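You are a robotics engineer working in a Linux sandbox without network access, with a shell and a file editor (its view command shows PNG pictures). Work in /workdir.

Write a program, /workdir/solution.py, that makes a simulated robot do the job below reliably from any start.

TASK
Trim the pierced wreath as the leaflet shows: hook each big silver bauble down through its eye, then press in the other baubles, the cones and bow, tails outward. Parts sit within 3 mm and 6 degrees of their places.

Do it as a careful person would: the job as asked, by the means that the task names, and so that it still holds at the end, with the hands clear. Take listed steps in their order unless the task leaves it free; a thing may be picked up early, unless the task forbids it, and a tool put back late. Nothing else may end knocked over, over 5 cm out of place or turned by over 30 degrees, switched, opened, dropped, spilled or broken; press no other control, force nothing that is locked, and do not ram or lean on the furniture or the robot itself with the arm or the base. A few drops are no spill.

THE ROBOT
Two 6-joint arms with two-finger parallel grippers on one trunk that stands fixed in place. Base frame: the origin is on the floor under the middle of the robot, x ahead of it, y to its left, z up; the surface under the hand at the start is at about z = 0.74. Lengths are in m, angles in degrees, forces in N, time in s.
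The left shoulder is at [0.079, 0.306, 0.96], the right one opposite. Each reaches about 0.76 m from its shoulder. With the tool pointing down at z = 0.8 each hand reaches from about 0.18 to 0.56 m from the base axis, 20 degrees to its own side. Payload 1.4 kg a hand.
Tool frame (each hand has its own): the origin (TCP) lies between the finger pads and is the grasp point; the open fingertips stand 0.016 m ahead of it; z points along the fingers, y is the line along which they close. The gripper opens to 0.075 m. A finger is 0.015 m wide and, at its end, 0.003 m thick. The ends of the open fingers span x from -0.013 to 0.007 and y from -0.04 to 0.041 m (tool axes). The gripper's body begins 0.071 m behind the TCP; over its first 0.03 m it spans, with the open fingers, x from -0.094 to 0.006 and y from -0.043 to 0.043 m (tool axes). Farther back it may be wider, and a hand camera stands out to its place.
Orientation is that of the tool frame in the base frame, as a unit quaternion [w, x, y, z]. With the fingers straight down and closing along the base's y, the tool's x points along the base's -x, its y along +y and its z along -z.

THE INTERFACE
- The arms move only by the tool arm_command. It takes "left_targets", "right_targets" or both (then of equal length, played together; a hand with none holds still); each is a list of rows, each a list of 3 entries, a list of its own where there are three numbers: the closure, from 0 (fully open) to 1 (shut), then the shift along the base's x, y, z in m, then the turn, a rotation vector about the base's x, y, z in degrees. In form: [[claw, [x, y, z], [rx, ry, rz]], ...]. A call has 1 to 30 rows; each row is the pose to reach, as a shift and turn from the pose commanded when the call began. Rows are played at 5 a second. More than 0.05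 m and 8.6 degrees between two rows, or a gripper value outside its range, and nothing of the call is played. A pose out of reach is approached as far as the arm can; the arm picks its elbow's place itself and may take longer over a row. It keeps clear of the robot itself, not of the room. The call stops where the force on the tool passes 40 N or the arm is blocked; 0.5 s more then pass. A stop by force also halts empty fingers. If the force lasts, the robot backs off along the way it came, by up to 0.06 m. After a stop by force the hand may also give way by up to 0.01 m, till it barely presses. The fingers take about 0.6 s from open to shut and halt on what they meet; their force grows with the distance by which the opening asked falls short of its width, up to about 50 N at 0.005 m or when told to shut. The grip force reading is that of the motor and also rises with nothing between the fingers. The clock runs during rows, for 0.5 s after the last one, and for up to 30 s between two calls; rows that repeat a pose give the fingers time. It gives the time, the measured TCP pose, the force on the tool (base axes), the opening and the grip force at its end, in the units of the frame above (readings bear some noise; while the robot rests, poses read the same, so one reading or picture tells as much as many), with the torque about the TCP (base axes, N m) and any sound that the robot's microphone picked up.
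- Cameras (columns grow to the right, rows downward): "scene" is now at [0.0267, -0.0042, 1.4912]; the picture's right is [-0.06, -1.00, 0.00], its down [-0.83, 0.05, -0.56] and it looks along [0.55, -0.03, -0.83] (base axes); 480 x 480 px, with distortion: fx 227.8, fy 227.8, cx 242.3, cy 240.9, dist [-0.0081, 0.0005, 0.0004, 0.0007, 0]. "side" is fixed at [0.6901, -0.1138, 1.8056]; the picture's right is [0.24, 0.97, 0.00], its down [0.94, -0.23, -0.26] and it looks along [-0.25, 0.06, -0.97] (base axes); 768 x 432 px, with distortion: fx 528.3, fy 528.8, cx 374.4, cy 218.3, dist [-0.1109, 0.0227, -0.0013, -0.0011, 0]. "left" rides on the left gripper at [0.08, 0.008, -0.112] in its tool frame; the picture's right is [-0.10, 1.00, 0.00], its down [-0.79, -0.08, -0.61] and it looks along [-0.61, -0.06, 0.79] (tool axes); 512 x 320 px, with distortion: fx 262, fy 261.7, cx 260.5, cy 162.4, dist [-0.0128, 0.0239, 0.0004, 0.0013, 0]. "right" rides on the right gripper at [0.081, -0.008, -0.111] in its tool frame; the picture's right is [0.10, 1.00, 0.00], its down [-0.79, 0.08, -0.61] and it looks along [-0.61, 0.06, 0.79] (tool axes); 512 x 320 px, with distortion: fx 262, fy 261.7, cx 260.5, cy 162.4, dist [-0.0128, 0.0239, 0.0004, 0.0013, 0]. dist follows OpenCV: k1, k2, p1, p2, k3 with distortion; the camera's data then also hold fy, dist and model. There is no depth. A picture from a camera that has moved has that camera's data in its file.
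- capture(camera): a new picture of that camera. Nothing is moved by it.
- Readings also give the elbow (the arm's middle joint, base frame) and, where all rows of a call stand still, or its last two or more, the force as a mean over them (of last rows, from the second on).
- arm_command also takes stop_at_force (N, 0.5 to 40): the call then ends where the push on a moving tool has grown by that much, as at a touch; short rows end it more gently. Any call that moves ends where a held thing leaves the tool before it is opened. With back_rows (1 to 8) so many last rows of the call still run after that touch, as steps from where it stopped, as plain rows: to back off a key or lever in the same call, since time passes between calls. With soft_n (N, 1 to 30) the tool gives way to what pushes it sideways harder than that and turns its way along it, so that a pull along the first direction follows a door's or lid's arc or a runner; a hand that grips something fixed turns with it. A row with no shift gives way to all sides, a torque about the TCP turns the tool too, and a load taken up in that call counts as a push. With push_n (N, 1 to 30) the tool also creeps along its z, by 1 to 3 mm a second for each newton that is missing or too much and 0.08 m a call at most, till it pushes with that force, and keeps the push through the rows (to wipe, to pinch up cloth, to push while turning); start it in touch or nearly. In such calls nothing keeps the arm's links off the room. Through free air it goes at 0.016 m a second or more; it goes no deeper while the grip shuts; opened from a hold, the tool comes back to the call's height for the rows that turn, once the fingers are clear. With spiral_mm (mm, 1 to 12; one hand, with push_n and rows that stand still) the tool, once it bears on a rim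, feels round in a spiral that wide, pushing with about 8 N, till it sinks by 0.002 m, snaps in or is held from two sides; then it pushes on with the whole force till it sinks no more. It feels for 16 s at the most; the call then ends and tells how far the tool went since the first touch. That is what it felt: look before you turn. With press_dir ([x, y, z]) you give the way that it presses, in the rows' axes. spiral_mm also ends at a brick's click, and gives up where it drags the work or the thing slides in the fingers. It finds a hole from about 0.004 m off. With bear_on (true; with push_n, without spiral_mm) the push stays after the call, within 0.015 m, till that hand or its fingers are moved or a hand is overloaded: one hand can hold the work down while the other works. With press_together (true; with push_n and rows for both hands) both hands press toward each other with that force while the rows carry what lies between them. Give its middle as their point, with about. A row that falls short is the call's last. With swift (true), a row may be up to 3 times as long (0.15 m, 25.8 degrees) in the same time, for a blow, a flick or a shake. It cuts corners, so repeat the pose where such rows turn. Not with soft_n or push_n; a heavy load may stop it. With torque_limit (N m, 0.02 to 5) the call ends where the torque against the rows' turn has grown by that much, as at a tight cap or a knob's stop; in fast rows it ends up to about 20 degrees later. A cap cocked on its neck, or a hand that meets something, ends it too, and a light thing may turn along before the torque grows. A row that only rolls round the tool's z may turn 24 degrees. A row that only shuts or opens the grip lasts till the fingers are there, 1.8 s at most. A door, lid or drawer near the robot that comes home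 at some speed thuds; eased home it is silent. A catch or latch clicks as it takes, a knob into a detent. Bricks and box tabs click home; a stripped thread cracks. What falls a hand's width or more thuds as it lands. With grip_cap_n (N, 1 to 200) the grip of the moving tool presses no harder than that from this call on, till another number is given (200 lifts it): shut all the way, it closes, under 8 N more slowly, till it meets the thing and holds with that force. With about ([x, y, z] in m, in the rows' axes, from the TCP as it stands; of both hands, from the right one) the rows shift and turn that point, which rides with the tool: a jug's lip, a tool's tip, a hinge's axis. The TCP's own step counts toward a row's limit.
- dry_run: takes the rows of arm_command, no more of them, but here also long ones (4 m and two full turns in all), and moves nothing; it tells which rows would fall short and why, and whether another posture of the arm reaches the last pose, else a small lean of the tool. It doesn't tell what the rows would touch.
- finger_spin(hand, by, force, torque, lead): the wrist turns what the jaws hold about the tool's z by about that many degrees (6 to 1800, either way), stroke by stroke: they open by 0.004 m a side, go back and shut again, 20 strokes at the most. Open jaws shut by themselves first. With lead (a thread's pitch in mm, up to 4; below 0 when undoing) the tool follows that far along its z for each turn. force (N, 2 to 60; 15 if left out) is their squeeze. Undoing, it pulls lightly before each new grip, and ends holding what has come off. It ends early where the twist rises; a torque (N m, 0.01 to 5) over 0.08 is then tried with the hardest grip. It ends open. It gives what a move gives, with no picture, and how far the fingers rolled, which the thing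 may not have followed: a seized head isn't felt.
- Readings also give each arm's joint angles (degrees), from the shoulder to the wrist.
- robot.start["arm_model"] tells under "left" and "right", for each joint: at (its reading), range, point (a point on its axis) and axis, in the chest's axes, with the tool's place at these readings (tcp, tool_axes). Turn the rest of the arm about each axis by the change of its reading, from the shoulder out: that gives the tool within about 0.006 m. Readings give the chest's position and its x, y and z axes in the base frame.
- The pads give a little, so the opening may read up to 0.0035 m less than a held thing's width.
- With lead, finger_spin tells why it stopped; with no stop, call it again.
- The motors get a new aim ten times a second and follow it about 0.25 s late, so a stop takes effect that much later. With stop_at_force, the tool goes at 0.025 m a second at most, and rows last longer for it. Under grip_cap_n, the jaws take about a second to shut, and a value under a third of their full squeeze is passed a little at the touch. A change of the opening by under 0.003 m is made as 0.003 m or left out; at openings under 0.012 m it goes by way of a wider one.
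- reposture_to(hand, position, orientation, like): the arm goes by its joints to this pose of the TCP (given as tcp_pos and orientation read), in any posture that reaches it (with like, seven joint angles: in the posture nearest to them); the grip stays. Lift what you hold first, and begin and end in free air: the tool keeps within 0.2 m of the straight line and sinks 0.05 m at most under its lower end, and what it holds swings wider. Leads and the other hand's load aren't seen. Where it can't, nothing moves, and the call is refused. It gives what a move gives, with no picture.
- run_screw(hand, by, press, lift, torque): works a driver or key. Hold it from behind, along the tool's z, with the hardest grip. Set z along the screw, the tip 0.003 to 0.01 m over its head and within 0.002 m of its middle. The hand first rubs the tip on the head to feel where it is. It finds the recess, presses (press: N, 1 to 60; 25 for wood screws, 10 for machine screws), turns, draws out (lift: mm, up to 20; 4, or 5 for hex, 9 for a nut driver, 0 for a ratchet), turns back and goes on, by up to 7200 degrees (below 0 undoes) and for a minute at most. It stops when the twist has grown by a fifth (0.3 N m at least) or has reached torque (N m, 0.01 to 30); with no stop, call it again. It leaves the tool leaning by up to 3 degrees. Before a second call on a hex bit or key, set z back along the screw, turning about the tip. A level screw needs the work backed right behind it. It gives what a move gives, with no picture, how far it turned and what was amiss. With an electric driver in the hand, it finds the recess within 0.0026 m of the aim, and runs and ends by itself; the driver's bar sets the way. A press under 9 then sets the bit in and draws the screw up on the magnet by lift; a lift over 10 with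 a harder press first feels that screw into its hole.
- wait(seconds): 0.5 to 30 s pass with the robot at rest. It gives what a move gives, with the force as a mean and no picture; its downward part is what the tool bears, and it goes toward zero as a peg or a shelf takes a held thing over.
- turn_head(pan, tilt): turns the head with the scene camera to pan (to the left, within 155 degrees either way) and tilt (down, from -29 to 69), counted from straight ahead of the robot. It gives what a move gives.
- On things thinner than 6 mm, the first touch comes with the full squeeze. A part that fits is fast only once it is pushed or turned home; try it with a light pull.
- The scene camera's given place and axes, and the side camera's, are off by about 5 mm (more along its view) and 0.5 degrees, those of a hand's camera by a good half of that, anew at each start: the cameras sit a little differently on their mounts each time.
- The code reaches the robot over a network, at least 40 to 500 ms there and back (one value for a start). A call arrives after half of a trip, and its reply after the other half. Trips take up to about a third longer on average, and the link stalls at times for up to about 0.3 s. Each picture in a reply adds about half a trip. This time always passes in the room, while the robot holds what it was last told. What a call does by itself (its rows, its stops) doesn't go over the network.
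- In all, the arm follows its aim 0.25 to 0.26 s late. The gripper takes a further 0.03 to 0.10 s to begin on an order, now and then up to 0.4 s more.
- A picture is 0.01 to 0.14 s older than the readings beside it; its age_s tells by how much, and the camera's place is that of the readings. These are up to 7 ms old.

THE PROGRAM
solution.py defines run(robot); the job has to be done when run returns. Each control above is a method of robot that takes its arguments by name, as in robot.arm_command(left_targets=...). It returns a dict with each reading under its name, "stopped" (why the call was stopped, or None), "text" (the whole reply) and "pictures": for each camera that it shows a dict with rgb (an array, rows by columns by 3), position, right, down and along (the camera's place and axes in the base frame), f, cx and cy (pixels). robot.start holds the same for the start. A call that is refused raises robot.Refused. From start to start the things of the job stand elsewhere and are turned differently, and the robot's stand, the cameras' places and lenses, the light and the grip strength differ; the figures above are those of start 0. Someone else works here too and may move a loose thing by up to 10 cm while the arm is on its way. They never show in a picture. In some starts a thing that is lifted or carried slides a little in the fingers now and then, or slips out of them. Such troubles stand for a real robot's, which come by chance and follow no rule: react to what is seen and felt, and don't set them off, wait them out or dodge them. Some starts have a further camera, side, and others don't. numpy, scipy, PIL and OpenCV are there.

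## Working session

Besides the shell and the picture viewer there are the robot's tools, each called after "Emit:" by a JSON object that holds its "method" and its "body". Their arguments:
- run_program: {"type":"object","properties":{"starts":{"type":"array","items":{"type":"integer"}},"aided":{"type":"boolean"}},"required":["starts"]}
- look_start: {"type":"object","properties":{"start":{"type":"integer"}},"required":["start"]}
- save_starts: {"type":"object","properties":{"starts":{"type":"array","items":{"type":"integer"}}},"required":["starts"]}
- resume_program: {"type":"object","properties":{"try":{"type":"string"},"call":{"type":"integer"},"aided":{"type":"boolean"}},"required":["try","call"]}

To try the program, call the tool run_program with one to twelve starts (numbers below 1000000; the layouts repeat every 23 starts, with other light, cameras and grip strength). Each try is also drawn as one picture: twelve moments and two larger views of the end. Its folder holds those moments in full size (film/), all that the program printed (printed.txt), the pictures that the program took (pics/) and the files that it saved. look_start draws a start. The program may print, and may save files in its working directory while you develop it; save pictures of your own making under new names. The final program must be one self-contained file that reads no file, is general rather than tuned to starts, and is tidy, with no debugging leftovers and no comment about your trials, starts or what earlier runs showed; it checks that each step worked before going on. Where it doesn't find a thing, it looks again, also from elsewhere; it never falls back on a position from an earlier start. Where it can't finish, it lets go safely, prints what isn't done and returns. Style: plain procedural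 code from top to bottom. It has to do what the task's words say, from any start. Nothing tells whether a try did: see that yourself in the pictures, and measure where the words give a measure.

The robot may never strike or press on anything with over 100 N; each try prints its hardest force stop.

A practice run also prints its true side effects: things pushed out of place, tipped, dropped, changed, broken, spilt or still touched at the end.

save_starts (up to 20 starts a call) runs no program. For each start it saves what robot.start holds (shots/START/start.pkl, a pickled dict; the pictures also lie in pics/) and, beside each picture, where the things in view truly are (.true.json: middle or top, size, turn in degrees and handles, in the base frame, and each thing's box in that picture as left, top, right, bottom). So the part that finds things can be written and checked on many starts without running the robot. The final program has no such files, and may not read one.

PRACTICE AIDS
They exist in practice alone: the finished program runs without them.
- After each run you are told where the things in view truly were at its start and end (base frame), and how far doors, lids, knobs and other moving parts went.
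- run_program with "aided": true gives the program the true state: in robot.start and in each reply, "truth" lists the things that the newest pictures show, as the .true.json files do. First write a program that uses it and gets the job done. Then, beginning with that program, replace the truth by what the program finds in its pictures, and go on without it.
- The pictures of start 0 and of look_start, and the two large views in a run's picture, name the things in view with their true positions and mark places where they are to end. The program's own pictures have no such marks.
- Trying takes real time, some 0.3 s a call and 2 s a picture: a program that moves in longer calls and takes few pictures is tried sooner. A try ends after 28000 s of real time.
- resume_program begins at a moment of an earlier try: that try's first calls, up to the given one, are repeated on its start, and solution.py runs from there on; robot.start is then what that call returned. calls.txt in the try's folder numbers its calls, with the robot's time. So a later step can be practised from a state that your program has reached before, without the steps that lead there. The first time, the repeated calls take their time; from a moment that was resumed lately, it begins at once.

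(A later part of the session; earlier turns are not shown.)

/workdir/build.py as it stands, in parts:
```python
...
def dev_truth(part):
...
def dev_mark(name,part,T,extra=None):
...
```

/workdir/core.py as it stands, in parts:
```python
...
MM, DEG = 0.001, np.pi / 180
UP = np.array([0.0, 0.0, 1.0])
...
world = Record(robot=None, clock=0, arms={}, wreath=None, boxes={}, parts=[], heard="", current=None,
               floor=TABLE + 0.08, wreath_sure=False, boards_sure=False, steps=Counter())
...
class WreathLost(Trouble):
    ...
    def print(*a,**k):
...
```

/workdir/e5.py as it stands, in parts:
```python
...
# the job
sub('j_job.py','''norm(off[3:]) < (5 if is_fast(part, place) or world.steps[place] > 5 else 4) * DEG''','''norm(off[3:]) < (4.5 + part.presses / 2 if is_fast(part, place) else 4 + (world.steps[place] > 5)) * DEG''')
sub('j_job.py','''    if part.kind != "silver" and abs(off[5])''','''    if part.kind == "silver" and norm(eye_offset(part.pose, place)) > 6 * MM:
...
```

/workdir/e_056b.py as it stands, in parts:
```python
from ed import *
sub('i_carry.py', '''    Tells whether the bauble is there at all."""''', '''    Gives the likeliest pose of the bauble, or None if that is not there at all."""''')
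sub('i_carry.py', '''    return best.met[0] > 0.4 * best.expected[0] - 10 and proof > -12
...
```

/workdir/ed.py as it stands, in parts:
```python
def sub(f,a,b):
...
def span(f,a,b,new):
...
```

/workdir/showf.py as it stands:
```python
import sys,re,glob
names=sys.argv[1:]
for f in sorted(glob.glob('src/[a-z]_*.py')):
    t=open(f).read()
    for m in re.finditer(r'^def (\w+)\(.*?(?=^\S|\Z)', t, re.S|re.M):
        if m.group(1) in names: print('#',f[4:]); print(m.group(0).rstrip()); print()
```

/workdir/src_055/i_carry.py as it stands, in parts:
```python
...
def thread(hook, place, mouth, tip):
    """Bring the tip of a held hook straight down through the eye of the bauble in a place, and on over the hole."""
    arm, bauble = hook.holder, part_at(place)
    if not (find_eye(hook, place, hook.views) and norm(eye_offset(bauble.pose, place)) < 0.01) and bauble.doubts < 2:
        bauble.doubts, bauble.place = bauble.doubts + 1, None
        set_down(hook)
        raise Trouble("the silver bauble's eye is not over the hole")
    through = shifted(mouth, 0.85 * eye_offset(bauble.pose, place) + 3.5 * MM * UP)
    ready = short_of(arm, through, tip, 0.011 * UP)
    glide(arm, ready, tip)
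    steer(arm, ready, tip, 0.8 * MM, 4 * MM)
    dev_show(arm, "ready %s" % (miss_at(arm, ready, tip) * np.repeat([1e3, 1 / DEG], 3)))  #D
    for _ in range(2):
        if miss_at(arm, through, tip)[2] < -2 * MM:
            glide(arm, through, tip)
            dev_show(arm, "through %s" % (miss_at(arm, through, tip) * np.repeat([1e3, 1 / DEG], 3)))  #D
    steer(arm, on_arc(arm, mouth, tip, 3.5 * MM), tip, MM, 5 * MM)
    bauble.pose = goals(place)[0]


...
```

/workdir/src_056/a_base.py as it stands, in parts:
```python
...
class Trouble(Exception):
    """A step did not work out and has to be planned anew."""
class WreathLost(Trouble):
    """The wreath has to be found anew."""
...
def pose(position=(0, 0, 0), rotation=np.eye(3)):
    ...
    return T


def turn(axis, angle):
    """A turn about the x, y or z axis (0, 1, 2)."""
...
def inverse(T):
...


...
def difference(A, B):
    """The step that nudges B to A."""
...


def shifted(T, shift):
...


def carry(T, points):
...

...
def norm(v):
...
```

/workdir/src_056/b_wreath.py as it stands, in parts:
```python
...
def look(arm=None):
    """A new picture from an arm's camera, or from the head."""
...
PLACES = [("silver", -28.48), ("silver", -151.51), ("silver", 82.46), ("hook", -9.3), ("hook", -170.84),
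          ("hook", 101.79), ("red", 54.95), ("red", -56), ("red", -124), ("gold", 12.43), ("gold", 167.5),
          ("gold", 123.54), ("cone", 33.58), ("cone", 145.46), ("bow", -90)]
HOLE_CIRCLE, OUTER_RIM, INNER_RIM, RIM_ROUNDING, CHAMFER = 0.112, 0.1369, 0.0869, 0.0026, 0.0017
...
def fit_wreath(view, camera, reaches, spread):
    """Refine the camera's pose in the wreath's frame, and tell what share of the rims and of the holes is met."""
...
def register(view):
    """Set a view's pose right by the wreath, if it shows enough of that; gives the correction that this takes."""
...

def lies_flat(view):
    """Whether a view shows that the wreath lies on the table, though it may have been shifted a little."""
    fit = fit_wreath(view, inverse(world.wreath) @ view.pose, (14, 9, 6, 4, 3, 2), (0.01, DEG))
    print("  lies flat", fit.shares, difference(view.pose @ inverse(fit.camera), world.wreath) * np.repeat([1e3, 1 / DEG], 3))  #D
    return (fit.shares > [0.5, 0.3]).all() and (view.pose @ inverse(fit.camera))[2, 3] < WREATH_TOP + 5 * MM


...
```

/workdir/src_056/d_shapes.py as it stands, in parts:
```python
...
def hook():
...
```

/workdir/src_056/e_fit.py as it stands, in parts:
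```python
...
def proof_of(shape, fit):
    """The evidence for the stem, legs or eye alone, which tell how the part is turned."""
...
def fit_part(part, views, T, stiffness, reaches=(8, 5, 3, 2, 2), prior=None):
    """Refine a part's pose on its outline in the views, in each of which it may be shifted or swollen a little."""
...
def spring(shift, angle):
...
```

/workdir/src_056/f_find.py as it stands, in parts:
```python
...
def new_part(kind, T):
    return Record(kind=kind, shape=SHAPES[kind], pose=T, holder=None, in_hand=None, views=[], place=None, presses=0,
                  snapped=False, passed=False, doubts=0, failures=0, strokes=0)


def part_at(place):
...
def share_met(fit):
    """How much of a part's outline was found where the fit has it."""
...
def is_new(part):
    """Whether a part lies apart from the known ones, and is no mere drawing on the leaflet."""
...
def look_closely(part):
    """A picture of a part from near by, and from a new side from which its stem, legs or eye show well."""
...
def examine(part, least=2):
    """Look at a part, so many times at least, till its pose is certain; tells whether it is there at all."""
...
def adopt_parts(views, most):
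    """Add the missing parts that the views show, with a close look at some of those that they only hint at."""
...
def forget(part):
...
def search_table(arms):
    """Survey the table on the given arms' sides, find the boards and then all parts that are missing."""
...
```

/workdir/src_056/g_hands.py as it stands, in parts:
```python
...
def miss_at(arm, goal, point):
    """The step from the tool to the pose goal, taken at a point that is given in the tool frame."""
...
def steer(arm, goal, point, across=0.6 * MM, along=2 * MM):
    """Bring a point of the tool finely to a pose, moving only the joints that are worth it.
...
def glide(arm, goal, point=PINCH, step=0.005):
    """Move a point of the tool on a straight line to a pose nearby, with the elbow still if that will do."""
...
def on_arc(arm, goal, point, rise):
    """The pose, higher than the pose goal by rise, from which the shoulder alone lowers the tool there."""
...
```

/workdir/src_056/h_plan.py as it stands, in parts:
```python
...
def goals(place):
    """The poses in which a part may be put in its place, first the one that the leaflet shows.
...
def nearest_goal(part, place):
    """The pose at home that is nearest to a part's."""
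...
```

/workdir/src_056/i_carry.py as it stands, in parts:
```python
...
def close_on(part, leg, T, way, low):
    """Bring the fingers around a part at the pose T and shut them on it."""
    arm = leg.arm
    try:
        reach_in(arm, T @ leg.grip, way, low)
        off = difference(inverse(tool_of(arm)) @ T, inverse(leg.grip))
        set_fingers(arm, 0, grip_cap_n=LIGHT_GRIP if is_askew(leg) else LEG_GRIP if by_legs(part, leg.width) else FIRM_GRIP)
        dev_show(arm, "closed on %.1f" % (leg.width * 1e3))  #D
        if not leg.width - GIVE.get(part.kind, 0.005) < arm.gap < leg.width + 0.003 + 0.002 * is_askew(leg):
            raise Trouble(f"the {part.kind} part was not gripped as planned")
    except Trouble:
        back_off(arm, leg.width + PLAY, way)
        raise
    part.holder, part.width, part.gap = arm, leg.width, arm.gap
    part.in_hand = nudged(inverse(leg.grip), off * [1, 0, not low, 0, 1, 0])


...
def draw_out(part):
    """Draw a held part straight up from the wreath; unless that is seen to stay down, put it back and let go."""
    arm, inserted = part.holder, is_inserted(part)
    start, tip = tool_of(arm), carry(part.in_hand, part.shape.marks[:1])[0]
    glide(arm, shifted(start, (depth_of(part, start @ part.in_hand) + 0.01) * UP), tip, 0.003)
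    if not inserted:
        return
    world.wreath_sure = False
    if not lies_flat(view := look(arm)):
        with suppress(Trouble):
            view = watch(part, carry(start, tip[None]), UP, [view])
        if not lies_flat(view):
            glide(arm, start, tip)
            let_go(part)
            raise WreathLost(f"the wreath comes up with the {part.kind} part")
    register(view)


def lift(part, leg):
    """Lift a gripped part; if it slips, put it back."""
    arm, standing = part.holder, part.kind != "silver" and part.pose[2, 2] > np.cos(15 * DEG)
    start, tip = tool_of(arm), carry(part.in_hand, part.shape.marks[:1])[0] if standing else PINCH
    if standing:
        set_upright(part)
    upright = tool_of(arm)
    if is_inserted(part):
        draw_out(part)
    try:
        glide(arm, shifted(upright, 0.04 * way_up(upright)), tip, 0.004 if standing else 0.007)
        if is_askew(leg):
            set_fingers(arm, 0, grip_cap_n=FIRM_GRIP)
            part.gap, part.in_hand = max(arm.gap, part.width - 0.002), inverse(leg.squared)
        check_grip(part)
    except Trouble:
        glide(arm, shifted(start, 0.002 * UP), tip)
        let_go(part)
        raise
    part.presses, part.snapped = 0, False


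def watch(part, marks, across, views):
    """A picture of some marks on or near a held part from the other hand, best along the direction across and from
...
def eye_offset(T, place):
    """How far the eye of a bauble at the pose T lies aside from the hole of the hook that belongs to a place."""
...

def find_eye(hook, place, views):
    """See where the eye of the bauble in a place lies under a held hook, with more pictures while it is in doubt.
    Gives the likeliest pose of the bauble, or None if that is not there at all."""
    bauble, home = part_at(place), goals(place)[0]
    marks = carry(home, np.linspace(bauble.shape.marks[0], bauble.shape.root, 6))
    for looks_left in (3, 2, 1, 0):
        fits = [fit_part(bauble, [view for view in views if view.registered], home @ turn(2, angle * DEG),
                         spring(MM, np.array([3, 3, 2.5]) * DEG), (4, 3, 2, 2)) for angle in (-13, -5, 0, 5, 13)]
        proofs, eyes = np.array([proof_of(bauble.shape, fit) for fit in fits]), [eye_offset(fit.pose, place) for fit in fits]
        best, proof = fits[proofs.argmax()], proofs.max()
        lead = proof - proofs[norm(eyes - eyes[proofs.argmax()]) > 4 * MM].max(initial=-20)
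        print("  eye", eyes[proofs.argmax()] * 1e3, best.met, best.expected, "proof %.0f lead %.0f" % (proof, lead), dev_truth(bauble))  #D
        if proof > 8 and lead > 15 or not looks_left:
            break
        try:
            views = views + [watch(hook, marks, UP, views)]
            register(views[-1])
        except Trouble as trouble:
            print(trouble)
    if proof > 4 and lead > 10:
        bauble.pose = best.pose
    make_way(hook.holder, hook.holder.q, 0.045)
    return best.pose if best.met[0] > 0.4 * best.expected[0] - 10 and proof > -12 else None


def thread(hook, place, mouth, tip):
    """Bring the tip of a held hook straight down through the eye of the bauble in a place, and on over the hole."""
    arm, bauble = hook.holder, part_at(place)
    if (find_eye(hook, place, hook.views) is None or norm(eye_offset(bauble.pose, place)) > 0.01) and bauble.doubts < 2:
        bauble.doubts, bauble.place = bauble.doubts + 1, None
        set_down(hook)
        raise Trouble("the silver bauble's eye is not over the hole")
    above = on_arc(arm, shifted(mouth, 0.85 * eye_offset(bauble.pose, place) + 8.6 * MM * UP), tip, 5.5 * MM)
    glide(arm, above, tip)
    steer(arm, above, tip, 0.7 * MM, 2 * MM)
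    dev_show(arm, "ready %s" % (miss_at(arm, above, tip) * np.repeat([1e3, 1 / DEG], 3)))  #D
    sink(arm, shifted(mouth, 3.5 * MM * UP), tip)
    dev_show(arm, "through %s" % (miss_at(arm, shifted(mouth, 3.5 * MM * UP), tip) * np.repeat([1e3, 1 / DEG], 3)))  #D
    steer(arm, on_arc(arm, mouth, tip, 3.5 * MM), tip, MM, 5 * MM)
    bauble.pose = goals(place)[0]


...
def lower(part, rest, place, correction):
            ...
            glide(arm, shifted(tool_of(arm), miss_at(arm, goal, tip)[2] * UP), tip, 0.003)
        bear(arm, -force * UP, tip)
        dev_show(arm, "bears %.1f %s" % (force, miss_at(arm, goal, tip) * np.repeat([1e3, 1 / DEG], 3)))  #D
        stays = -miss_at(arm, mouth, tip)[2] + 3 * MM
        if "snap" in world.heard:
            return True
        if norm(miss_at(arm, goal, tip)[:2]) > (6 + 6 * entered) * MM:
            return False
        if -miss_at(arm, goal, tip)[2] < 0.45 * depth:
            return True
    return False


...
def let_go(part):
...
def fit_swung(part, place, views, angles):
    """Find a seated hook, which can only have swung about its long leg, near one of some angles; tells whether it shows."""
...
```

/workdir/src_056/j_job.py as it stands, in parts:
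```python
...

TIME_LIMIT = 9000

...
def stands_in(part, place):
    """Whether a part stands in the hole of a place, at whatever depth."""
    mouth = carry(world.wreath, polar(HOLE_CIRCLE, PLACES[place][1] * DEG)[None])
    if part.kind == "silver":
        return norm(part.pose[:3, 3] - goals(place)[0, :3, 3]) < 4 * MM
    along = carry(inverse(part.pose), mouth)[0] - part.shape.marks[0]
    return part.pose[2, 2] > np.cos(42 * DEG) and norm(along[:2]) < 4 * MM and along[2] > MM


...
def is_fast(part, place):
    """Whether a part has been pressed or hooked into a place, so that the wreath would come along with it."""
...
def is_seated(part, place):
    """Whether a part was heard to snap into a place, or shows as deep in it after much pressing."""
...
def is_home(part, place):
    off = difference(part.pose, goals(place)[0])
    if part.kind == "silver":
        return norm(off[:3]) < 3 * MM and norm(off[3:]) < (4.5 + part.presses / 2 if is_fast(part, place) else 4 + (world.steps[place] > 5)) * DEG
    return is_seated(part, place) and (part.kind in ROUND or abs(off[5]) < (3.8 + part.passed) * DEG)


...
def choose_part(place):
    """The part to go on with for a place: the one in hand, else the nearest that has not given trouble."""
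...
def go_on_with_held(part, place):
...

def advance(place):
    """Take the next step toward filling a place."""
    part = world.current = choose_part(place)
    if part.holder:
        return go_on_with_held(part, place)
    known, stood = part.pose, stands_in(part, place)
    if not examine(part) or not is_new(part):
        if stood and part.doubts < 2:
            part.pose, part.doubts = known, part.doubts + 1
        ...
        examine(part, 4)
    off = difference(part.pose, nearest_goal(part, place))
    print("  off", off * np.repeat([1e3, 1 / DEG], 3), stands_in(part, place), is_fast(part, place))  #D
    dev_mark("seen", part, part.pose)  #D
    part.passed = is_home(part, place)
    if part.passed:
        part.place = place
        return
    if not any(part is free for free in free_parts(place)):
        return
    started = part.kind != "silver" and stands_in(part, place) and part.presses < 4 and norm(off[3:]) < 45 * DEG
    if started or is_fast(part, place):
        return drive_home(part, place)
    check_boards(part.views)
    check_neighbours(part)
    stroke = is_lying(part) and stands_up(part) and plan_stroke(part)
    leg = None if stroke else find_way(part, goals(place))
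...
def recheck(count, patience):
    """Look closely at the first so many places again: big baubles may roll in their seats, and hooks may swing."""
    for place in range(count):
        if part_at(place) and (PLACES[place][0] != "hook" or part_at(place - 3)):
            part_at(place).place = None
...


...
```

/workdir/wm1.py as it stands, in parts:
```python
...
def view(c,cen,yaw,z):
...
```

```bash
cd /workdir && python3 - <<'EOF'
import glob,re,subprocess
for run in sorted(glob.glob('runs/055_*'))+sorted(glob.glob('runs/056_*')):
    name=run[5:]
    L=subprocess.run(['python3','lg.py',name,'0','1000','m'],capture_output=True,text=True).stdout.split('\n')
    out=[]
    i=0
    while i<len(L):
        if L[i].startswith('S '): place=L[i].split()[1]
        if L[i].startswith(' ready'):
            j=i
            while not L[j].startswith(' eye'): j-=1
            before=re.search(r'T\S+/(\S+)/(\d+)',L[j]); 
            zs=[int(m.group(1)) for l in L[j:i] if (m:=re.search(r'~hook.*>-?\d+,-?\d+,(\d+)',l))]
            k=i
            while k<len(L)-1 and not L[k].startswith(' sunk') and not L[k].startswith('S '): k+=1
            th=[l for l in L[i:k] if l.startswith(' through')]
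            moved=sum('~eyed' in l for l in L[j:k])
            e=k+1
            while e<len(L)-1 and not (L[e].startswith(' bears') or L[e].startswith('S ') or L[e].startswith('the hook')): e+=1
            eyes=[l for l in L[k:e] if l.startswith(' eye')]
            after=re.search(r'T\S+/(\S+)/(\d+)',eyes[-1]) if eyes else None
            n=lambda l:int(re.search(r'n=(\d+)',l).group(1)) if 'n=' in l else 0
            d=(int(after.group(1).rstrip('*'))-int(before.group(1))+180)%360-180 if after else 99
            st=re.search(r'stays (\S+)',L[k])
            out.append(f"p{place} zmin{min(zs) if zs else 0} th{re.search(r'\[(\S+ \S+ \S+)',th[-1]).group(1) if th else ''} c{n(L[k])-n(L[i])} mv{moved} d{d} st{st.group(1) if st else ''}")
        i+=1
    print(name[:3],name[-2:],' | '.join(out))
EOF
```

```text
055 60 p3 zmin804 th-0.7 -1 2.6 c5 mv0 d0 st1.6 | p4 zmin806 th2.7 -1.1 2.5 c4 mv0 d0 st-0.5 | p5 zmin803 th-1.6 -1.1 -0.6 c5 mv1 d14 st1.5 | p5 zmin807 th1.8 0.3 2.8 c11 mv0 d-4 st0.4
055 61 p3 zmin805 th-1.8 -0.9 -0.9 c3 mv0 d0 st-1.6 | p4 zmin805 th-2.1 1.7 -0.3 c5 mv1 d1 st-1.3 | p5 zmin804 th0.9 -0.9 0.5 c4 mv0 d0 st0.5
055 63 p3 zmin807 th-1.4 -0.7 -0.8 c6 mv0 d0 st0.4 | p4 zmin803 th-0.3 1.7 0.6 c6 mv1 d-2 st-1.7 | p5 zmin805 th1.2 1.1 0.5 c6 mv0 d0 st0.9
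055 64 p3 zmin803 th-0.5 -1.6 1 c2 mv0 d0 st-0.1 | p4 zmin804 th0.3 0.7 0.1 c5 mv1 d0 st-2.8 | p5 zmin804 th3.9 -0.7 2.8 c5 mv0 d3 st1.2
055 65 p3 zmin0 th1.9 1 1.3 c6 mv0 d0 st-2.4 | p4 zmin800 th-1.2 2 -0.9 c8 mv0 d-1 st1.8 | p5 zmin806 th0.3 0.6 -1.7 c14 mv0 d1 st0.8
055 66 p3 zmin805 th-1.2 -0 -1.4 c14 mv0 d0 st1 | p4 zmin805 th-0.6 0.9 -0.6 c5 mv1 d1 st-1.2 | p5 zmin0 th0.3 -0.3 0.7 c3 mv0 d-9 st-0.4
055 67 p3 zmin803 th0.2 -0.2 -1.5 c5 mv0 d0 st1.9 | p4 zmin807 th0 -2 0.8 c3 mv0 d0 st-1.3 | p5 zmin800 th-0.4 -0.2 0.5 c5 mv1 d2 st0.9
055 68 p3 zmin805 th-1.4 -2.2 -1.7 c8 mv0 d0 st1.3 | p4 zmin806 th1.8 0.1 1.6 c7 mv0 d0 st1.5 | p5 zmin800 th1 0.2 0.3 c5 mv0 d0 st1.2
055 69 p3 zmin808 th1.8 1.6 4 c5 mv0 d0 st-1.4 | p4 zmin807 th0.3 0.1 3.8 c10 mv0 d0 st-2 | p5 zmin803 th1.8 0.5 1.9 c11 mv0 d0 st1.7
055 70 p3 zmin800 th0.5 -0.6 3.1 c5 mv1 d1 st2 | p4 zmin805 th0.8 -1 0.2 c5 mv0 d0 st-1.1 | p5 zmin804 th-0.6 -0.5 1.9 c9 mv0 d0 st-0.2
055 71 p3 zmin804 th0.8 -1.4 1.7 c5 mv1 d0 st2 | p4 zmin804 th-1.4 1.3 -1.6 c5 mv0 d0 st2.2 | p5 zmin803 th1.9 -1.1 0.3 c4 mv1 d0 st-1.7
055 73 p3 zmin806 th-2.5 -2.1 -1.1 c4 mv0 d2 st-2.9 | p4 zmin804 th-0.8 1.1 -1.1 c7 mv0 d0 st0.9 | p5 zmin805 th2.7 1.5 2 c6 mv0 d-1 st1.4
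056 72 p3 zmin802 th3.2 -1.3 1.6 c3 mv0 d0 st-2.1 | p4 zmin803 th3.5 -1.1 0.6 c8 mv3 d-13 st5.2 | p4 zmin807 th5 -0 2.9 c7 mv0 d0 st-1
056 74 p3 zmin805 th2.5 0.9 -0.4 c5 mv1 d-1 st-0.4 | p4 zmin798 th2 -0.1 1 c6 mv0 d0 st0.2 | p5 zmin804 th2.3 -1.7 1.6 c7 mv0 d0 st1.9
056 75 p3 zmin800 th2 -1.6 3.1 c13 mv0 d-1 st-0.4 | p4 zmin803 th3.6 -1.7 2.1 c5 mv1 d2 st0.2 | p5 zmin803 th3.1 -1.2 2.1 c5 mv0 d0 st0.4
056 76 p3 zmin803 th2.1 0.5 -0.4 c6 mv0 d0 st0.1 | p4 zmin803 th1.4 -1.1 0.6 c13 mv0 d0 st-0.2 | p5 zmin798 th2.7 1.3 1.2 c6 mv0 d0 st4.4 | p5 zmin801 th2.1 1.2 2.8 c5 mv1 d-1 st-0.5
056 77 p3 zmin798 th2.1 2.5 -1.1 c16 mv1 d-5 st-0.8 | p4 zmin803 th1.1 -0.8 1.4 c8 mv0 d0 st0.4
056 78 p3 zmin804 th2.6 1.8 0.9 c6 mv0 d0 st0.3 | p4 zmin805 th2.4 -0.6 0.1 c5 mv0 d0 st0.7 | p5 zmin803 th3.8 -0.2 3.3 c7 mv1 d-1 st1.8
056 79 p3 zmin805 th2.5 -2 -0.5 c8 mv0 d0 st-1.4 | p4 zmin805 th1.7 3.8 2.6 c7 mv0 d0 st1.9 | p5 zmin802 th5.9 2.9 2.5 c5 mv0 d13 st-0.4
056 80 p3 zmin803 th4.7 2.7 2.4 c5 mv0 d0 st1.7 | p4 zmin804 th1.7 -0.8 0.6 c6 mv0 d0 st-1.8 | p5 zmin803 th1.6 -1.1 4.2 c5 mv1 d5 st0.7
056 81 p3 zmin801 th0.3 0.1 -0.6 c7 mv0 d0 st0.5 | p4 zmin803 th3.6 -0.8 -0.1 c7 mv1 d0 st-1 | p5 zmin803 th3.3 -0.6 -2.9 c16 mv1 d-10 st4.4 | p5 zmin804 th0.6 0 0.1 c4 mv0 d0 st-3.2
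056 85 p3 zmin802 th2.2 1.9 0.9 c6 mv0 d0 st-1.8 | p4 zmin804 th1.3 2.2 0 c5 mv2 d-4 st3.6 | p4 zmin805 th-0.4 0.7 -0 c7 mv0 d-1 st2.9 | p4 zmin803 th0.2 -0.4 -0.6 c7 mv0 d0 st-1.6 | p5 zmin802 th1.6 2.3 -0.3 c9 mv0 d-1 st-1.5
056 90 p3 zmin803 th3.4 2.8 0.5 c5 mv0 d-1 st-0.5 | p4 zmin801 th1 0.6 -1.5 c6 mv0 d0 st-2 | p5 zmin805 th2.1 -0.8 -0 c3 mv1 d0 st-0.9
056 91 p3 zmin798 th0.6 1.4 0.3 c5 mv0 d1 st1 | p4 zmin799 th1.4 1 1.2 c5 mv0 d0 st0.9 | p5 zmin804 th2.8 2.4 2.3 c5 mv0 d0 st-0.7
```

```bash
cd /workdir && for d in runs/056_*; do echo $d $(ls -l --time-style=+%H:%M -tr $d/ck_*.pkl | awk 'NR==1{a=$6} {b=$6} END{print a, b}'); done; python3 showf.py take_readings anchor fit_any_way forget is_new look_from_best | head -110; grep -n "left the tool" src/*.py
```

```text
runs/056_start72 00:21 02:17
runs/056_start74 00:21 01:37
runs/056_start75 00:18 02:05
runs/056_start76 00:18 02:05
runs/056_start77 00:21 02:11
runs/056_start78 00:17 01:54
runs/056_start79 00:16 01:44
runs/056_start80 00:21 02:16
runs/056_start81 00:22 02:45
runs/056_start85 00:18 01:34
runs/056_start90 00:22 01:55
runs/056_start91 00:16 01:29
# a_base.py
def take_readings(reply):
    """Joint angles from the joint and tool readings together, which is finer than either."""
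    for arm in world.arms.values():
        side = np.sign(arm.shoulder[1])
        read = np.array(reply[arm.name + "_joint angles"]) * DEG
        q = np.array([-side * read[0], read[1], read[3], read[4], side * (read[5] - np.pi / 2), side * read[6]])
        w, x, y, z = reply[arm.name + "_orientation"]
        tool = pose(reply[arm.name + "_tcp_pos"], Rotation.from_quat([x, y, z, w]).as_matrix())
        weights = np.repeat([1 / (0.1 * MM), 1 / (0.05 * DEG)], 3)
        A = np.vstack([jacobian(arm, q, tool[:3, 3]) * weights[:, None], np.eye(6) / (0.04 * DEG)])
        misfit = np.r_[difference(tool, forward(arm, q)) * weights, np.zeros(6)]
        q = q + np.linalg.lstsq(A, misfit, rcond=None)[0]
        if arm.q is None:
            arm.q = arm.aim = q
        pushed = (arm.aim - q - arm.lag_bias) / (friction_lag(arm, q, 1) - arm.lag_bias)
        arm.q, arm.lean = q, np.clip(np.where(UNLOADED, arm.lean + (q - arm.q) / BACKLASH, pushed), -1, 1)
        arm.gap, arm.grip_force = reply[arm.name + "_finger_gap"], reply[arm.name + "_grasp_force"]
        arm.force = np.array(reply[arm.name + "_wrist_force"])
    world.heard += " " + str(reply.get("heard", ""))
    world.clock = reply["clock"]

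# a_base.py
def anchor():
    """After a call that was cut short, command each arm to be where it is, so that its aim is known again."""
    take_readings(reply := world.robot.wait(seconds=0.5))
    for arm in world.arms.values():
        arm.aim, arm.adrift = arm.q.copy(), True
    for name, arm in world.arms.items():
        try:
            take_readings(world.robot.reposture_to(hand=name, position=reply[name + "_tcp_pos"],
                                                   orientation=reply[name + "_orientation"], like=reply[name + "_joint angles"]))
            arm.adrift = False
        except world.robot.Refused as refusal:
            print(refusal)

# b_wreath.py
def look_from_best(arm, q, merit, room=0.015):
    """Go to the best of the given joint angles that is safe, and take a picture."""
    merit = merit - 0.15 * joint_distance(arm.q, q)
    for i in safe_ones(arm, q, merit, 8, room)[:8]:
        try:
            travel(arm, q[i])
            return look(arm)
        except Trouble as trouble:
            print(trouble)
    raise Trouble(f"the {arm.name} arm has no place to look from")

# e_fit.py
def fit_any_way(part, views, centre, hints):
    shape, loose = part.shape, partial(fit_part, part, views, stiffness=spring(0.005, 0.2), reaches=(5, 3, 2))
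    starts = likely_poses(shape, views, centre, 0 if shape.radius else shape.core / 4)
    favoured = [fit_part(part, views, T, spring(0.003, 0.05), (5, 3, 2, 2)) for T in hints]
    fits = [loose(T) for T in [pose(centre, T[:3, :3]) for T in hints] + list(starts)]
    if shape.kind == "silver":
        level = pose(centre) @ turn(2, np.arange(72) * 5 * DEG)
        merits = probe_merit(shape, views, level)
        peaks = [i for i in np.argsort(-merits) if merits[i] == np.roll(merits, 2 - i)[:5].max()]
        favoured += [loose(T, stiffness=spring(0.005, [2 * DEG, 2 * DEG, 0.1])) for T in level[peaks[:4]]]
    if shape.kind == "hook":
        fits += [loose(pose(centre) @ turn(2, spin * DEG) @ lie) for spin in (0, 30, 60) for lie in (turn(0, 90 * DEG), np.eye(4))]
        bead = max(fits, key=lambda fit: fit.met[0] - 0.4 * fit.expected[0]).pose
        fits += [loose(bead @ turn(1, quarter * DEG) @ turn(2, flip * DEG)) for quarter in (0, 90, 180, 270) for flip in (0, 180)]
        if abs((best := max(fits + favoured, key=partial(merit_of, shape)).pose)[2, 1]) > 0.8:
            favoured.append(laid_flat(part, views, best))
    credits = [7] * len(hints) + [4] * (len(favoured) - len(hints)) + [0] * len(fits)
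    fits = favoured + fits
    return fits[np.argmax([merit_of(shape, fit) - 7 * buried(shape, fit.pose) + credit for fit, credit in zip(fits, credits)])]

# f_find.py
def is_new(part):
    """Whether a part lies apart from the known ones, and is no mere drawing on the leaflet."""
    centre, others = part.pose[:3, 3], [other for other in world.parts if other is not part and not other.holder]
    return (all(norm(centre - other.pose[:3, 3]) > 0.4 * (part.shape.core + other.shape.core) + 0.008 for other in others)
            and distance_to_box(centre, world.boxes["leaflet"]) > part.shape.radius - 0.016)

# f_find.py
def forget(part):
    world.parts = [other for other in world.parts if other is not part]
```

```bash
cd /workdir && for r in 91:0 90:0 80:0; do echo == $r; python3 lg.py 056_start${r%:*} 0 99999 s | cut -c1-150 | awk -v P=${r#*:} '/^S /{p=($2==P)} p' | grep -v "plan cost\|in hand" | head -48; done; echo; python3 lg.py 056_start90 0 99999 m | cut -c1-150 | awk '/^S /{p=($2==14)} p' | grep -v "in hand" | tail -32
```

```text
== 91:0
S 0 n 138 t 381
no free way for the right arm**
S 0 n 164 t 464
no free way for the right arm
S 0 n 169 t 476
no free way for the right arm*
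S 0 n 174 t 490
no free way for the right arm
S 0 n 175 t 496
no free way for the right arm
S 0 n 176 t 502
no free way for the right arm
S 0 n 177 t 508
no free way for the right arm
S 0 n 178 t 514
no free way for the right arm
S 0 n 179 t 521
no free way for the right arm
S 0 n 180 t 528
no free way for the right arm
S 0 n 181 t 534
no free way for the right arm
S 0 n 182 t 540
S 0 n 206 t 598
S 0 n 597 t 1491
S 0 n 1149 t 2832
== 90:0
S 0 n 141 t 315
S 0 n 173 t 379
S 0 n 208 t 459
the wreath is not where it was
 wreath again [0.9 0.8] [515.6 -61.9] [515.8 -62.8]
S 0 n 229 t 501
S 0 n 247 t 532
S 0 n 933 t 2016
S 0 n 966 t 2081
S 0 n 1463 t 3175
== 80:0
S 0 n 161 t 436
S 0 n 196 t 508
S 0 n 966 t 2311
S 0 n 2045 t 4980
the wreath is not where it was
 wreath again [0.4 0.4] [514.4 2.5] [517.5 -2.5]
Not done: the silver part at -28 degrees on the wreath.
VERDICT [(0,silver,[0.0,-1.0,0],116,91),(1,silver,[0.0,1.0,0],115,89),(2,silver,[-1.0,0.0,0],115,92),(3,hook,[-0.0,-0.0,2],0,89),(4,hook,[0.0,0.0,2],0

   ~bow 387,-62,809/-91/0>389,-60,811/-91/1 n1419
   ~bow 389,-60,811/-91/1>390,-59,812/-91/1 n1422
   ~bow 390,-59,812/-91/1>390,-58,806/-91/1 n1423
   ~bow 390,-58,806/-91/1>387,-60,803/-91/0 n1424
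   ~bow 387,-60,803/-91/0>388,-61,797/-91/0 n1425
   ~bow 388,-61,797/-91/0>390,-59,796/-91/1 n1426
 above [-0.7 -0.5 -1.1 0.2 -0.6 0.8] n=1428 gap 19.5
   ~bow 390,-59,796/-91/1>388,-61,790/-92/0 n1429
 sunk [-0.3 0.3 1.5 0.4 -0.8 0.8] stays 1.5 n=1431 gap 19.2
   ~bow 388,-61,790/-92/0>388,-61,774/-92/1 n1432
 bears 2 [-0.7 0.1 -3 0.8 -1.3 1] n=1433 gap 19.2
 press 8 n=1434 gap 19.2 [snap]
 left at [1.2 0 2 -0.9 1.2 -1]
   ~bow 388,-61,774/-92/1>388,-61,772/-92/0 n1437
S 14 n 1440 t 3117
 examine bow [393.7 -60.3 780.7] z [0 0 1] [9 0 62 55 33 90 55 33] [16 0 83 59 37 115 65 38] proof 570 T388,-61,772/-92/0
 off [-0.2 1.2 1.5 -0.2 0.2 -1.2] True True
 inspect 8 red [-0.1 -0.1 0.2 -0.1 0.2 -0.3] [196 0] [219 0]
 inspect 7 red [0.3 -0.5 -0.1 -0.1 -0.2 0.1] [152 0] [175 0]
 inspect 11 gold [0 0.2 -0.1 -0.1 -0 0.4] [121 0] [136 0]
 inspect 10 gold [-0.2 0.1 0.1 -0.1 -0.1 0.1] [98 0] [109 0]
 inspect 9 gold [0.5 0.1 0.1 0.1 0 0.7] [215 0] [250 0]
 inspect 14 bow [-0.1 -0.2 1.3 0.8 0.3 -1.5] [14 0 65 39 29 106 44 51] [18 0 75 47 34 134 46 55]
 inspect 1 silver [-0.1 0 0.3 3.4 0.5 1.9] [191 5 35] [231 7 42]
 inspect 0 silver [0.1 -0.4 0.2 0.4 0.6 0.5] [131 6 17] [167 8 22]
 inspect 13 cone [-0.2 -0 -0.1 -1.1 -0.9 0.4] [66 0] [80 0]
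 inspect 12 cone [0.4 0 0.1 -1.5 0.4 -1.3] [161 0] [178 0]
 inspect 5 hook [0.1 0.2 0.5 -0.7 0.6 0.3] [38 10 1] [51 12 4]
 inspect 3 hook [0.3 -0.3 0.1 -0.5 0.4 0.9] [57 6 12] [67 7 18]
 inspect 6 red [0.2 0.3 0.2 -1.1 0.5 0.2] [220 0] [240 0]
 inspect 2 silver [0.5 0.2 0.3 -0.2 0.1 1.6] [190 15 28] [201 16 42]
 inspect 4 hook [0.1 0.1 0.2 -0.4 -1.8 2.4] [50 6 2] [69 15 6]
```

```bash
cd /workdir && grep -H "lies flat" runs/056_*/log.txt | cut -c10-130 | head -40; cat runs/056_*/log.txt | grep -v "^ \|^STEP\|^~\|^VERD" | sed 's/[0-9.]\+/N/g' | cut -c1-90 | sort | uniq -c | sort -rn | head -40; for r in 75:5 80:5 78:5 76:5; do echo == $r; python3 lg.py 056_start${r%:*} 0 99999 s | cut -c1-120 | awk -v P=${r#*:} '/^S /{p=($2==P)} p' | grep "^ off\|swing by\|^the\|^there" | head -24; done
```

```text
start74/log.txt:  lies flat [0.89 0.36] [-4.01  1.89 -0.03  0.63  0.02  1.7 ]
start74/log.txt:  lies flat [0.73 0.46] [-7.13  2.74 -0.33  0.38  0.38  2.3 ]
start74/log.txt:  lies flat [0.75 0.43] [-3.67  3.68 -0.76  0.23  0.19  2.47]
start75/log.txt:  lies flat [0.77 0.48] [-2.29 -3.21 -1.57  0.06 -0.17 -0.85]
start75/log.txt:  lies flat [0.83 0.44] [-4.89 -4.14 -1.19 -0.2   0.15 -2.02]
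start75/log.txt:  lies flat [0.77 0.5 ] [-5.3  -5.32 -1.45 -0.04  0.32 -2.24]
start76/log.txt:  lies flat [0.73 0.48] [-2.01  2.38 -0.64  0.03  0.38  0.74]
start78/log.txt:  lies flat [0.7  0.58] [-3.89 -2.94 -0.21 -0.11  0.04 -1.68]
start78/log.txt:  lies flat [0.65 0.54] [-4.6  -3.37 -0.72 -0.25 -0.02 -1.46]
start81/log.txt:  lies flat [0.3  0.27] [-3.6  -8.45 -2.37 -1.52  1.1  -1.98]
start81/log.txt:  lies flat [0.85 0.78] [-3.41  0.43  9.32 -0.33 -2.99 -0.05]
start81/log.txt:  lies flat [0.77 0.66] [ 2.94  0.41  9.92 -0.02 -2.49  0.31]
start81/log.txt:  lies flat [0.53 0.35] [ 6.07  1.21  1.6  -3.75 -1.39 -1.52]
start81/log.txt:  lies flat [0.14 0.19] [ 4.26  4.71 -7.02 -0.18 -0.46  0.3 ]
start81/log.txt:  lies flat [0. 0.] [0. 0. 0. 0. 0. 0.]
     58 the wreath is not where it was
     25 no free way for the right arm
     22 the hook part is not where it was
     17 no free way for the left arm
      9 the hook part does not show in its place
      9 no hook part is to be found
      8 the hook stands beside the eye
      8 the cone part does not go in
      5 the wreath is not made out
      5 the hook part has moved
      4 the silver part does not show in its place
      4 the right board was not where it had been
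      4 the left board was not where it had been
      4 the left arm cannot go straight on
      4 the hook part does not go in
      4 the cone part is not where it was
      4 Not done: the silver part at -N degrees on the wreathN
      4 Not done: the gold part at N degrees on the wreathN
      4 Not done: the cone part at N degrees on the wreathN
      3 the hook part was not gripped as planned
      2 there is no way to bring the gold part to its place
      2 the silver part is not where it was
      2 the right hand does not get in
      2 the right arm stopped: stopped in row N (right hand): the held thing left the tool; the co
      2 the right arm stopped: stopped in row N (right hand): the arm was blocked; the commanded p
      2 the left arm stopped: stopped in row N (left hand): the held thing left the tool; the comm
      2 the gold part does not go in
      2 the cone part does not show in its place
      2 no gold part is to be found
      2 Not done: the red part at -N degrees on the wreathN
      2 Not done: the hook part at N degrees on the wreathN
      2 Not done: the bow part at -N degrees on the wreathN
      1 there is no room to swing the hook
      1 the wreath comes up with the hook part
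      1 the silver part keeps turning in the fingers
      1 the right arm stopped: stopped in row N (right hand): the arm was blocked (hand on somethi
      1 the red part does not go in
      1 the left hand does not get in
      1 the left hand does not get down
      1 the hook part has moved in the fingers
== 75:5
the left hand does not get down
the left arm cannot go straight on
the hook part has moved in the fingers
the wreath is not where it was
== 80:5
the hook part is not where it was
the left arm stopped: stopped in row 5 (left hand): the held thing left the tool; the commanded pose is now the measured
the hook part is not where it was
the wreath is not where it was
== 78:5
the fingertip has lost the hook
the wreath is not where it was
== 76:5
the hook part does not go in
the right arm stopped: stopped in row 9 (right hand): the arm was blocked (hand on something outside); the commanded pos
the wreath is not where it was
the hook part does not show in its place
```

```bash
cd /workdir && cat > e_057.py <<'EOF'
from ed import *
import re
old = open('src_055/i_carry.py').read()
a, b = old.index('    through = shifted(mouth, 0.85'), old.index('    steer(arm, on_arc(arm, mouth, tip, 3.5 * MM)')
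span('i_carry.py', '    above = on_arc(arm, shifted(mouth, 0.85', '    steer(arm, on_arc(arm, mouth, tip, 3.5 * MM)', old[a:b])

span('b_wreath.py', 'def lies_flat(view):', 'def ' + re.search(r'def lies_flat.*?\ndef (\w+)', open('src/b_wreath.py').read(), re.S).group(1) + '(', '''def wreath_lift(view):
    """How far a view shows the wreath's rim to be off the table, or None if it does not make the wreath out."""
    fit = fit_wreath(view, inverse(world.wreath) @ view.pose, (14, 9, 6, 4, 3, 2), (0.01, DEG))
    off = difference(view.pose @ inverse(fit.camera), world.wreath)
    print("  lies flat", fit.shares, off * np.repeat([1e3, 1 / DEG], 3))  #D
    return off[2] + HOLE_CIRCLE * norm(off[3:5]) if (fit.shares > [0.5, 0.3]).all() else None


''')
span('i_carry.py', '    if not lies_flat(view := look(arm)):', 'def lift(part, leg):', '''    if (rise := wreath_lift(view := look(arm))) is None:
        with suppress(Trouble):
            rise = wreath_lift(view := watch(part, carry(start, tip[None]), UP, [view]))
    if rise is None or rise > 5 * MM:
        try:
            glide(arm, start, tip)
        finally:
            let_go(part)
        raise WreathLost(f"the wreath may come up with the {part.kind} part")
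    register(view)


''')
sub('i_carry.py', '''    except Trouble:
        glide(arm, shifted(start, 0.002 * UP), tip)
        let_go(part)
        raise
''', '''    except Trouble as trouble:
        if arm.gap > 0.8 * MM and "left the tool" not in str(trouble):
            glide(arm, shifted(start, 0.002 * UP), tip)
        let_go(part)
        part.pose = start @ part.in_hand
        raise
''')
sub('i_carry.py', '''        if -miss_at(arm, goal, tip)[2] < 0.45 * depth:
            return True
    return False
''', '''        if -miss_at(arm, goal, tip)[2] < 0.45 * depth:
            return True
    return -miss_at(arm, goal, tip)[2] < depth - 9 * MM
''')
span('i_carry.py', 'def find_eye(hook, place, views):', '        if proof > 8 and lead > 15 or', '''def fit_turned(bauble, place, views):
    """The best fit of a big bauble that has only turned a little in its seat, the evidence for its eye,
    and by how much that is ahead of fits that have the eye elsewhere."""
    fits = [fit_part(bauble, views, goals(place)[0] @ turn(2, angle * DEG), spring(MM, np.array([3, 3, 2.5]) * DEG), (4, 3, 2, 2))
            for angle in (-13, -5, 0, 5, 13)]
    proofs, eyes = np.array([proof_of(bauble.shape, fit) for fit in fits]), np.array([eye_offset(fit.pose, place) for fit in fits])
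    elsewhere = norm(eyes - eyes[proofs.argmax()]) > 4 * MM
    return fits[proofs.argmax()], proofs.max(), proofs.max() - proofs[elsewhere].max(initial=-20)


def find_eye(hook, place, views):
    """See where the eye of the bauble in a place lies under a held hook, with more pictures while it is in doubt.
    Gives the likeliest pose of the bauble, or None if that is not there at all."""
    bauble = part_at(place)
    marks = carry(goals(place)[0], np.linspace(bauble.shape.marks[0], bauble.shape.root, 6))
    for looks_left in (3, 2, 1, 0):
        best, proof, lead = fit_turned(bauble, place, [view for view in views if view.registered])
        print("  eye", eye_offset(best.pose, place) * 1e3, best.met, best.expected, "proof %.0f lead %.0f" % (proof, lead), dev_truth(bauble))  #D
''')
sub('j_job.py', '''norm(along[:2]) < 4 * MM and along[2] > MM''', '''MM < along[2] and norm(along[:2]) < 4 * MM + min(0.4 * along[2], 4 * MM)''')
sub('j_job.py', '''(3.8 + part.passed) * DEG''', '''(4.8 if part.credit else 3.8) * DEG''')
sub('f_find.py', 'passed=False,', 'credit=0,')
span('j_job.py', 'def advance(place):', '    if not any(part is free for free', '''def examine_hooked(part, place):
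    """Look at a hook that has snapped into a place. It can only have swung, so no other pose is tried."""
    known, part.views = part.pose, []
    for count in range(1, 6):
        look_closely(part)
        part.pose = known
        if count > 2 and fit_swung(part, place, part.views, np.array([0, 8, -8, 16, -16, 28, -28, 42, -42, 58, -58]) * DEG):
            return


def examine_turned(part, place):
    """Look again at a big bauble that seems turned in its seat, since the tilt of its eye is easily mistaken."""
    part.pose = goals(place)[0]
    look_closely(part)
    look_closely(part)
    fit, proof, _ = fit_turned(part, place, part.views)
    print("  turned", difference(fit.pose, goals(place)[0]) * np.repeat([1e3, 1 / DEG], 3), fit.met, fit.expected, "proof %.0f" % proof, dev_truth(part))  #D
    if proof > 10 and share_met(fit) > 0.6:
        part.pose = fit.pose
    elif not is_fast(part, place):
        examine(part, 3)


def find_again(part, place):
    """See just how a part lies now; it is searched for if it is gone."""
    known, stood = part.pose, stands_in(part, place)
    if part.kind == "hook" and stood and part.snapped:
        return examine_hooked(part, place)
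    if not examine(part) or not is_new(part):
        if stood and part.doubts < 2:
            part.pose, part.doubts = known, part.doubts + 1
            raise WreathLost(f"the {part.kind} part does not show in its place")
        forget(part)
        if stood:
            search_table(world.arms.values())
        adopt_parts(part.views, 2)
        raise Trouble(f"the {part.kind} part is not where it was")
    if part.kind == "silver" and stands_in(part, place) and not is_home(part, place):
        examine_turned(part, place)
    elif part.kind == "hook" and is_seated(part, place):
        fit_swung(part, place, part.views, np.array([0, 8, -8, 16, -16]) * DEG)
    elif stood and part.snapped and not stands_in(part, place) and norm(part.pose[:3, 3] - known[:3, 3]) < 4 * MM:
        part.pose = known


def advance(place):
    """Take the next step toward filling a place. A part that was once seen to be home is looked at twice before it is touched."""
    part = world.current = choose_part(place)
    if part.holder:
        return go_on_with_held(part, place)
    find_again(part, place)
    off = difference(part.pose, nearest_goal(part, place))
    print("  off", off * np.repeat([1e3, 1 / DEG], 3), stands_in(part, place), is_fast(part, place))  #D
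    dev_mark("seen", part, part.pose)  #D
    if is_home(part, place):
        part.place, part.credit = place, 2
        return
    part.credit = max(part.credit - 1, 0)
    if part.credit:
        return
''')
sub('j_job.py', 'TIME_LIMIT = 9000', 'TIME_LIMIT = 7000')
sub('j_job.py', '''        if part_at(place) and (PLACES[place][0] != "hook" or part_at(place - 3)):''', '''        if part_at(place) and (PLACES[place][0] != "hook" or part_at(place - 3)) and world.clock < TIME_LIMIT - 300:''')
EOF
python3 e_057.py && python3 build.py && python3 lint.py core && python3 showf.py thread find_eye advance | tail -85; ls runs/056_start79/d_*seen_silver* runs/056_start76/d_1[5-9]*seen_hook* runs/056_start72/d_1[3-9]*seen_silver* | tr '\n' ' '; grep -n "def restore" -A22 rec.py
```

```text
undefined solve_errors WREATH_SPREAD
undefined sight_wreath READING_NOISE
undefined sight_wreath READING_NOISE
unused ['run', 'say']
# i_carry.py
def find_eye(hook, place, views):
    """See where the eye of the bauble in a place lies under a held hook, with more pictures while it is in doubt.
    Gives the likeliest pose of the bauble, or None if that is not there at all."""
    bauble = part_at(place)
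    marks = carry(goals(place)[0], np.linspace(bauble.shape.marks[0], bauble.shape.root, 6))
    for looks_left in (3, 2, 1, 0):
        best, proof, lead = fit_turned(bauble, place, [view for view in views if view.registered])
        print("  eye", eye_offset(best.pose, place) * 1e3, best.met, best.expected, "proof %.0f lead %.0f" % (proof, lead), dev_truth(bauble))  #D
        if proof > 8 and lead > 15 or not looks_left:
            break
        try:
            views = views + [watch(hook, marks, UP, views)]
            register(views[-1])
        except Trouble as trouble:
            print(trouble)
    if proof > 4 and lead > 10:
        bauble.pose = best.pose
    make_way(hook.holder, hook.holder.q, 0.045)
    return best.pose if best.met[0] > 0.4 * best.expected[0] - 10 and proof > -12 else None

# i_carry.py
def thread(hook, place, mouth, tip):
    """Bring the tip of a held hook straight down through the eye of the bauble in a place, and on over the hole."""
    arm, bauble = hook.holder, part_at(place)
    if (find_eye(hook, place, hook.views) is None or norm(eye_offset(bauble.pose, place)) > 0.01) and bauble.doubts < 2:
        bauble.doubts, bauble.place = bauble.doubts + 1, None
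        set_down(hook)
        raise Trouble("the silver bauble's eye is not over the hole")
    through = shifted(mouth, 0.85 * eye_offset(bauble.pose, place) + 3.5 * MM * UP)
    ready = short_of(arm, through, tip, 0.011 * UP)
    glide(arm, ready, tip)
    steer(arm, ready, tip, 0.8 * MM, 4 * MM)
    dev_show(arm, "ready %s" % (miss_at(arm, ready, tip) * np.repeat([1e3, 1 / DEG], 3)))  #D
    for _ in range(2):
        if miss_at(arm, through, tip)[2] < -2 * MM:
            glide(arm, through, tip)
            dev_show(arm, "through %s" % (miss_at(arm, through, tip) * np.repeat([1e3, 1 / DEG], 3)))  #D
    steer(arm, on_arc(arm, mouth, tip, 3.5 * MM), tip, MM, 5 * MM)
    bauble.pose = goals(place)[0]

# j_job.py
def advance(place):
    """Take the next step toward filling a place. A part that was once seen to be home is looked at twice before it is touched."""
    part = world.current = choose_part(place)
    if part.holder:
        return go_on_with_held(part, place)
    find_again(part, place)
    off = difference(part.pose, nearest_goal(part, place))
    print("  off", off * np.repeat([1e3, 1 / DEG], 3), stands_in(part, place), is_fast(part, place))  #D
    dev_mark("seen", part, part.pose)  #D
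    if is_home(part, place):
        part.place, part.credit = place, 2
        return
    part.credit = max(part.credit - 1, 0)
    if part.credit:
        return
    if not any(part is free for free in free_parts(place)):
        return
    started = part.kind != "silver" and stands_in(part, place) and part.presses < 4 and norm(off[3:]) < 45 * DEG
    if started or is_fast(part, place):
        return drive_home(part, place)
    check_boards(part.views)
    check_neighbours(part)
    stroke = is_lying(part) and stands_up(part) and plan_stroke(part)
    leg = None if stroke else find_way(part, goals(place))
    if is_lying(part) and not stroke and (leg is None or part.failures > 2 + 2 * part.strokes):
        stroke = plan_stroke(part)
    if stroke:
        return rake(part, stroke)
    if leg is None:
        raise Trouble(f"there is no way to bring the {part.kind} part to its place")
    take(part, leg)
    lift(part, leg)
    put(part, leg, place)

runs/056_start72/d_1323_seen_silver.pkl runs/056_start72/d_1345_seen_silver.pkl runs/056_start72/d_1394_seen_silver.pkl runs/056_start72/d_1399_seen_silver.pkl runs/056_start72/d_1423_seen_silver.pkl runs/056_start76/d_1597_seen_hook.pkl runs/056_start76/d_1702_seen_hook.pkl runs/056_start76/d_1832_seen_hook.pkl runs/056_start76/d_1866_seen_hook.pkl runs/056_start76/d_1875_seen_hook.pkl runs/056_start79/d_0154_seen_silver.pkl runs/056_start79/d_0194_seen_silver.pkl runs/056_start79/d_0199_seen_silver.pkl runs/056_start79/d_0230_seen_silver.pkl runs/056_start79/d_0315_seen_silver.pkl runs/056_start79/d_0357_seen_silver.pkl runs/056_start79/d_0362_seen_silver.pkl runs/056_start79/d_0394_seen_silver.pkl runs/056_start79/d_0898_seen_silver.pkl runs/056_start79/d_0904_seen_silver.pkl runs/056_start79/d_0919_seen_silver.pkl runs/056_start79/d_0942_seen_silver.pkl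 runs/056_start79/d_1488_seen_silver.pkl runs/056_start79/d_1502_seen_silver.pkl runs/056_start79/d_1509_seen_silver.pkl 47:def restore(C,name):
48-    views=[]
49-    class U(pickle.Unpickler):
50-        def persistent_load(s,k):
51-            if k[0]=='shape': return C.SHAPES[k[1]]
52-            if k[0]=='robot': return C.world.robot
53-            d=pickle.loads(k[1]); v=unpackview(d,C); views.append((v,d['arm'])); return v
54-    w,n,extra=U(open(name,'rb')).load()
55-    vars(C.world).update(w)
56-    for v,a in views: v.arm=C.world.arms.get(a)
57-    if C.world.robot is not None: C.world.robot.n=n
58-    return extra
```

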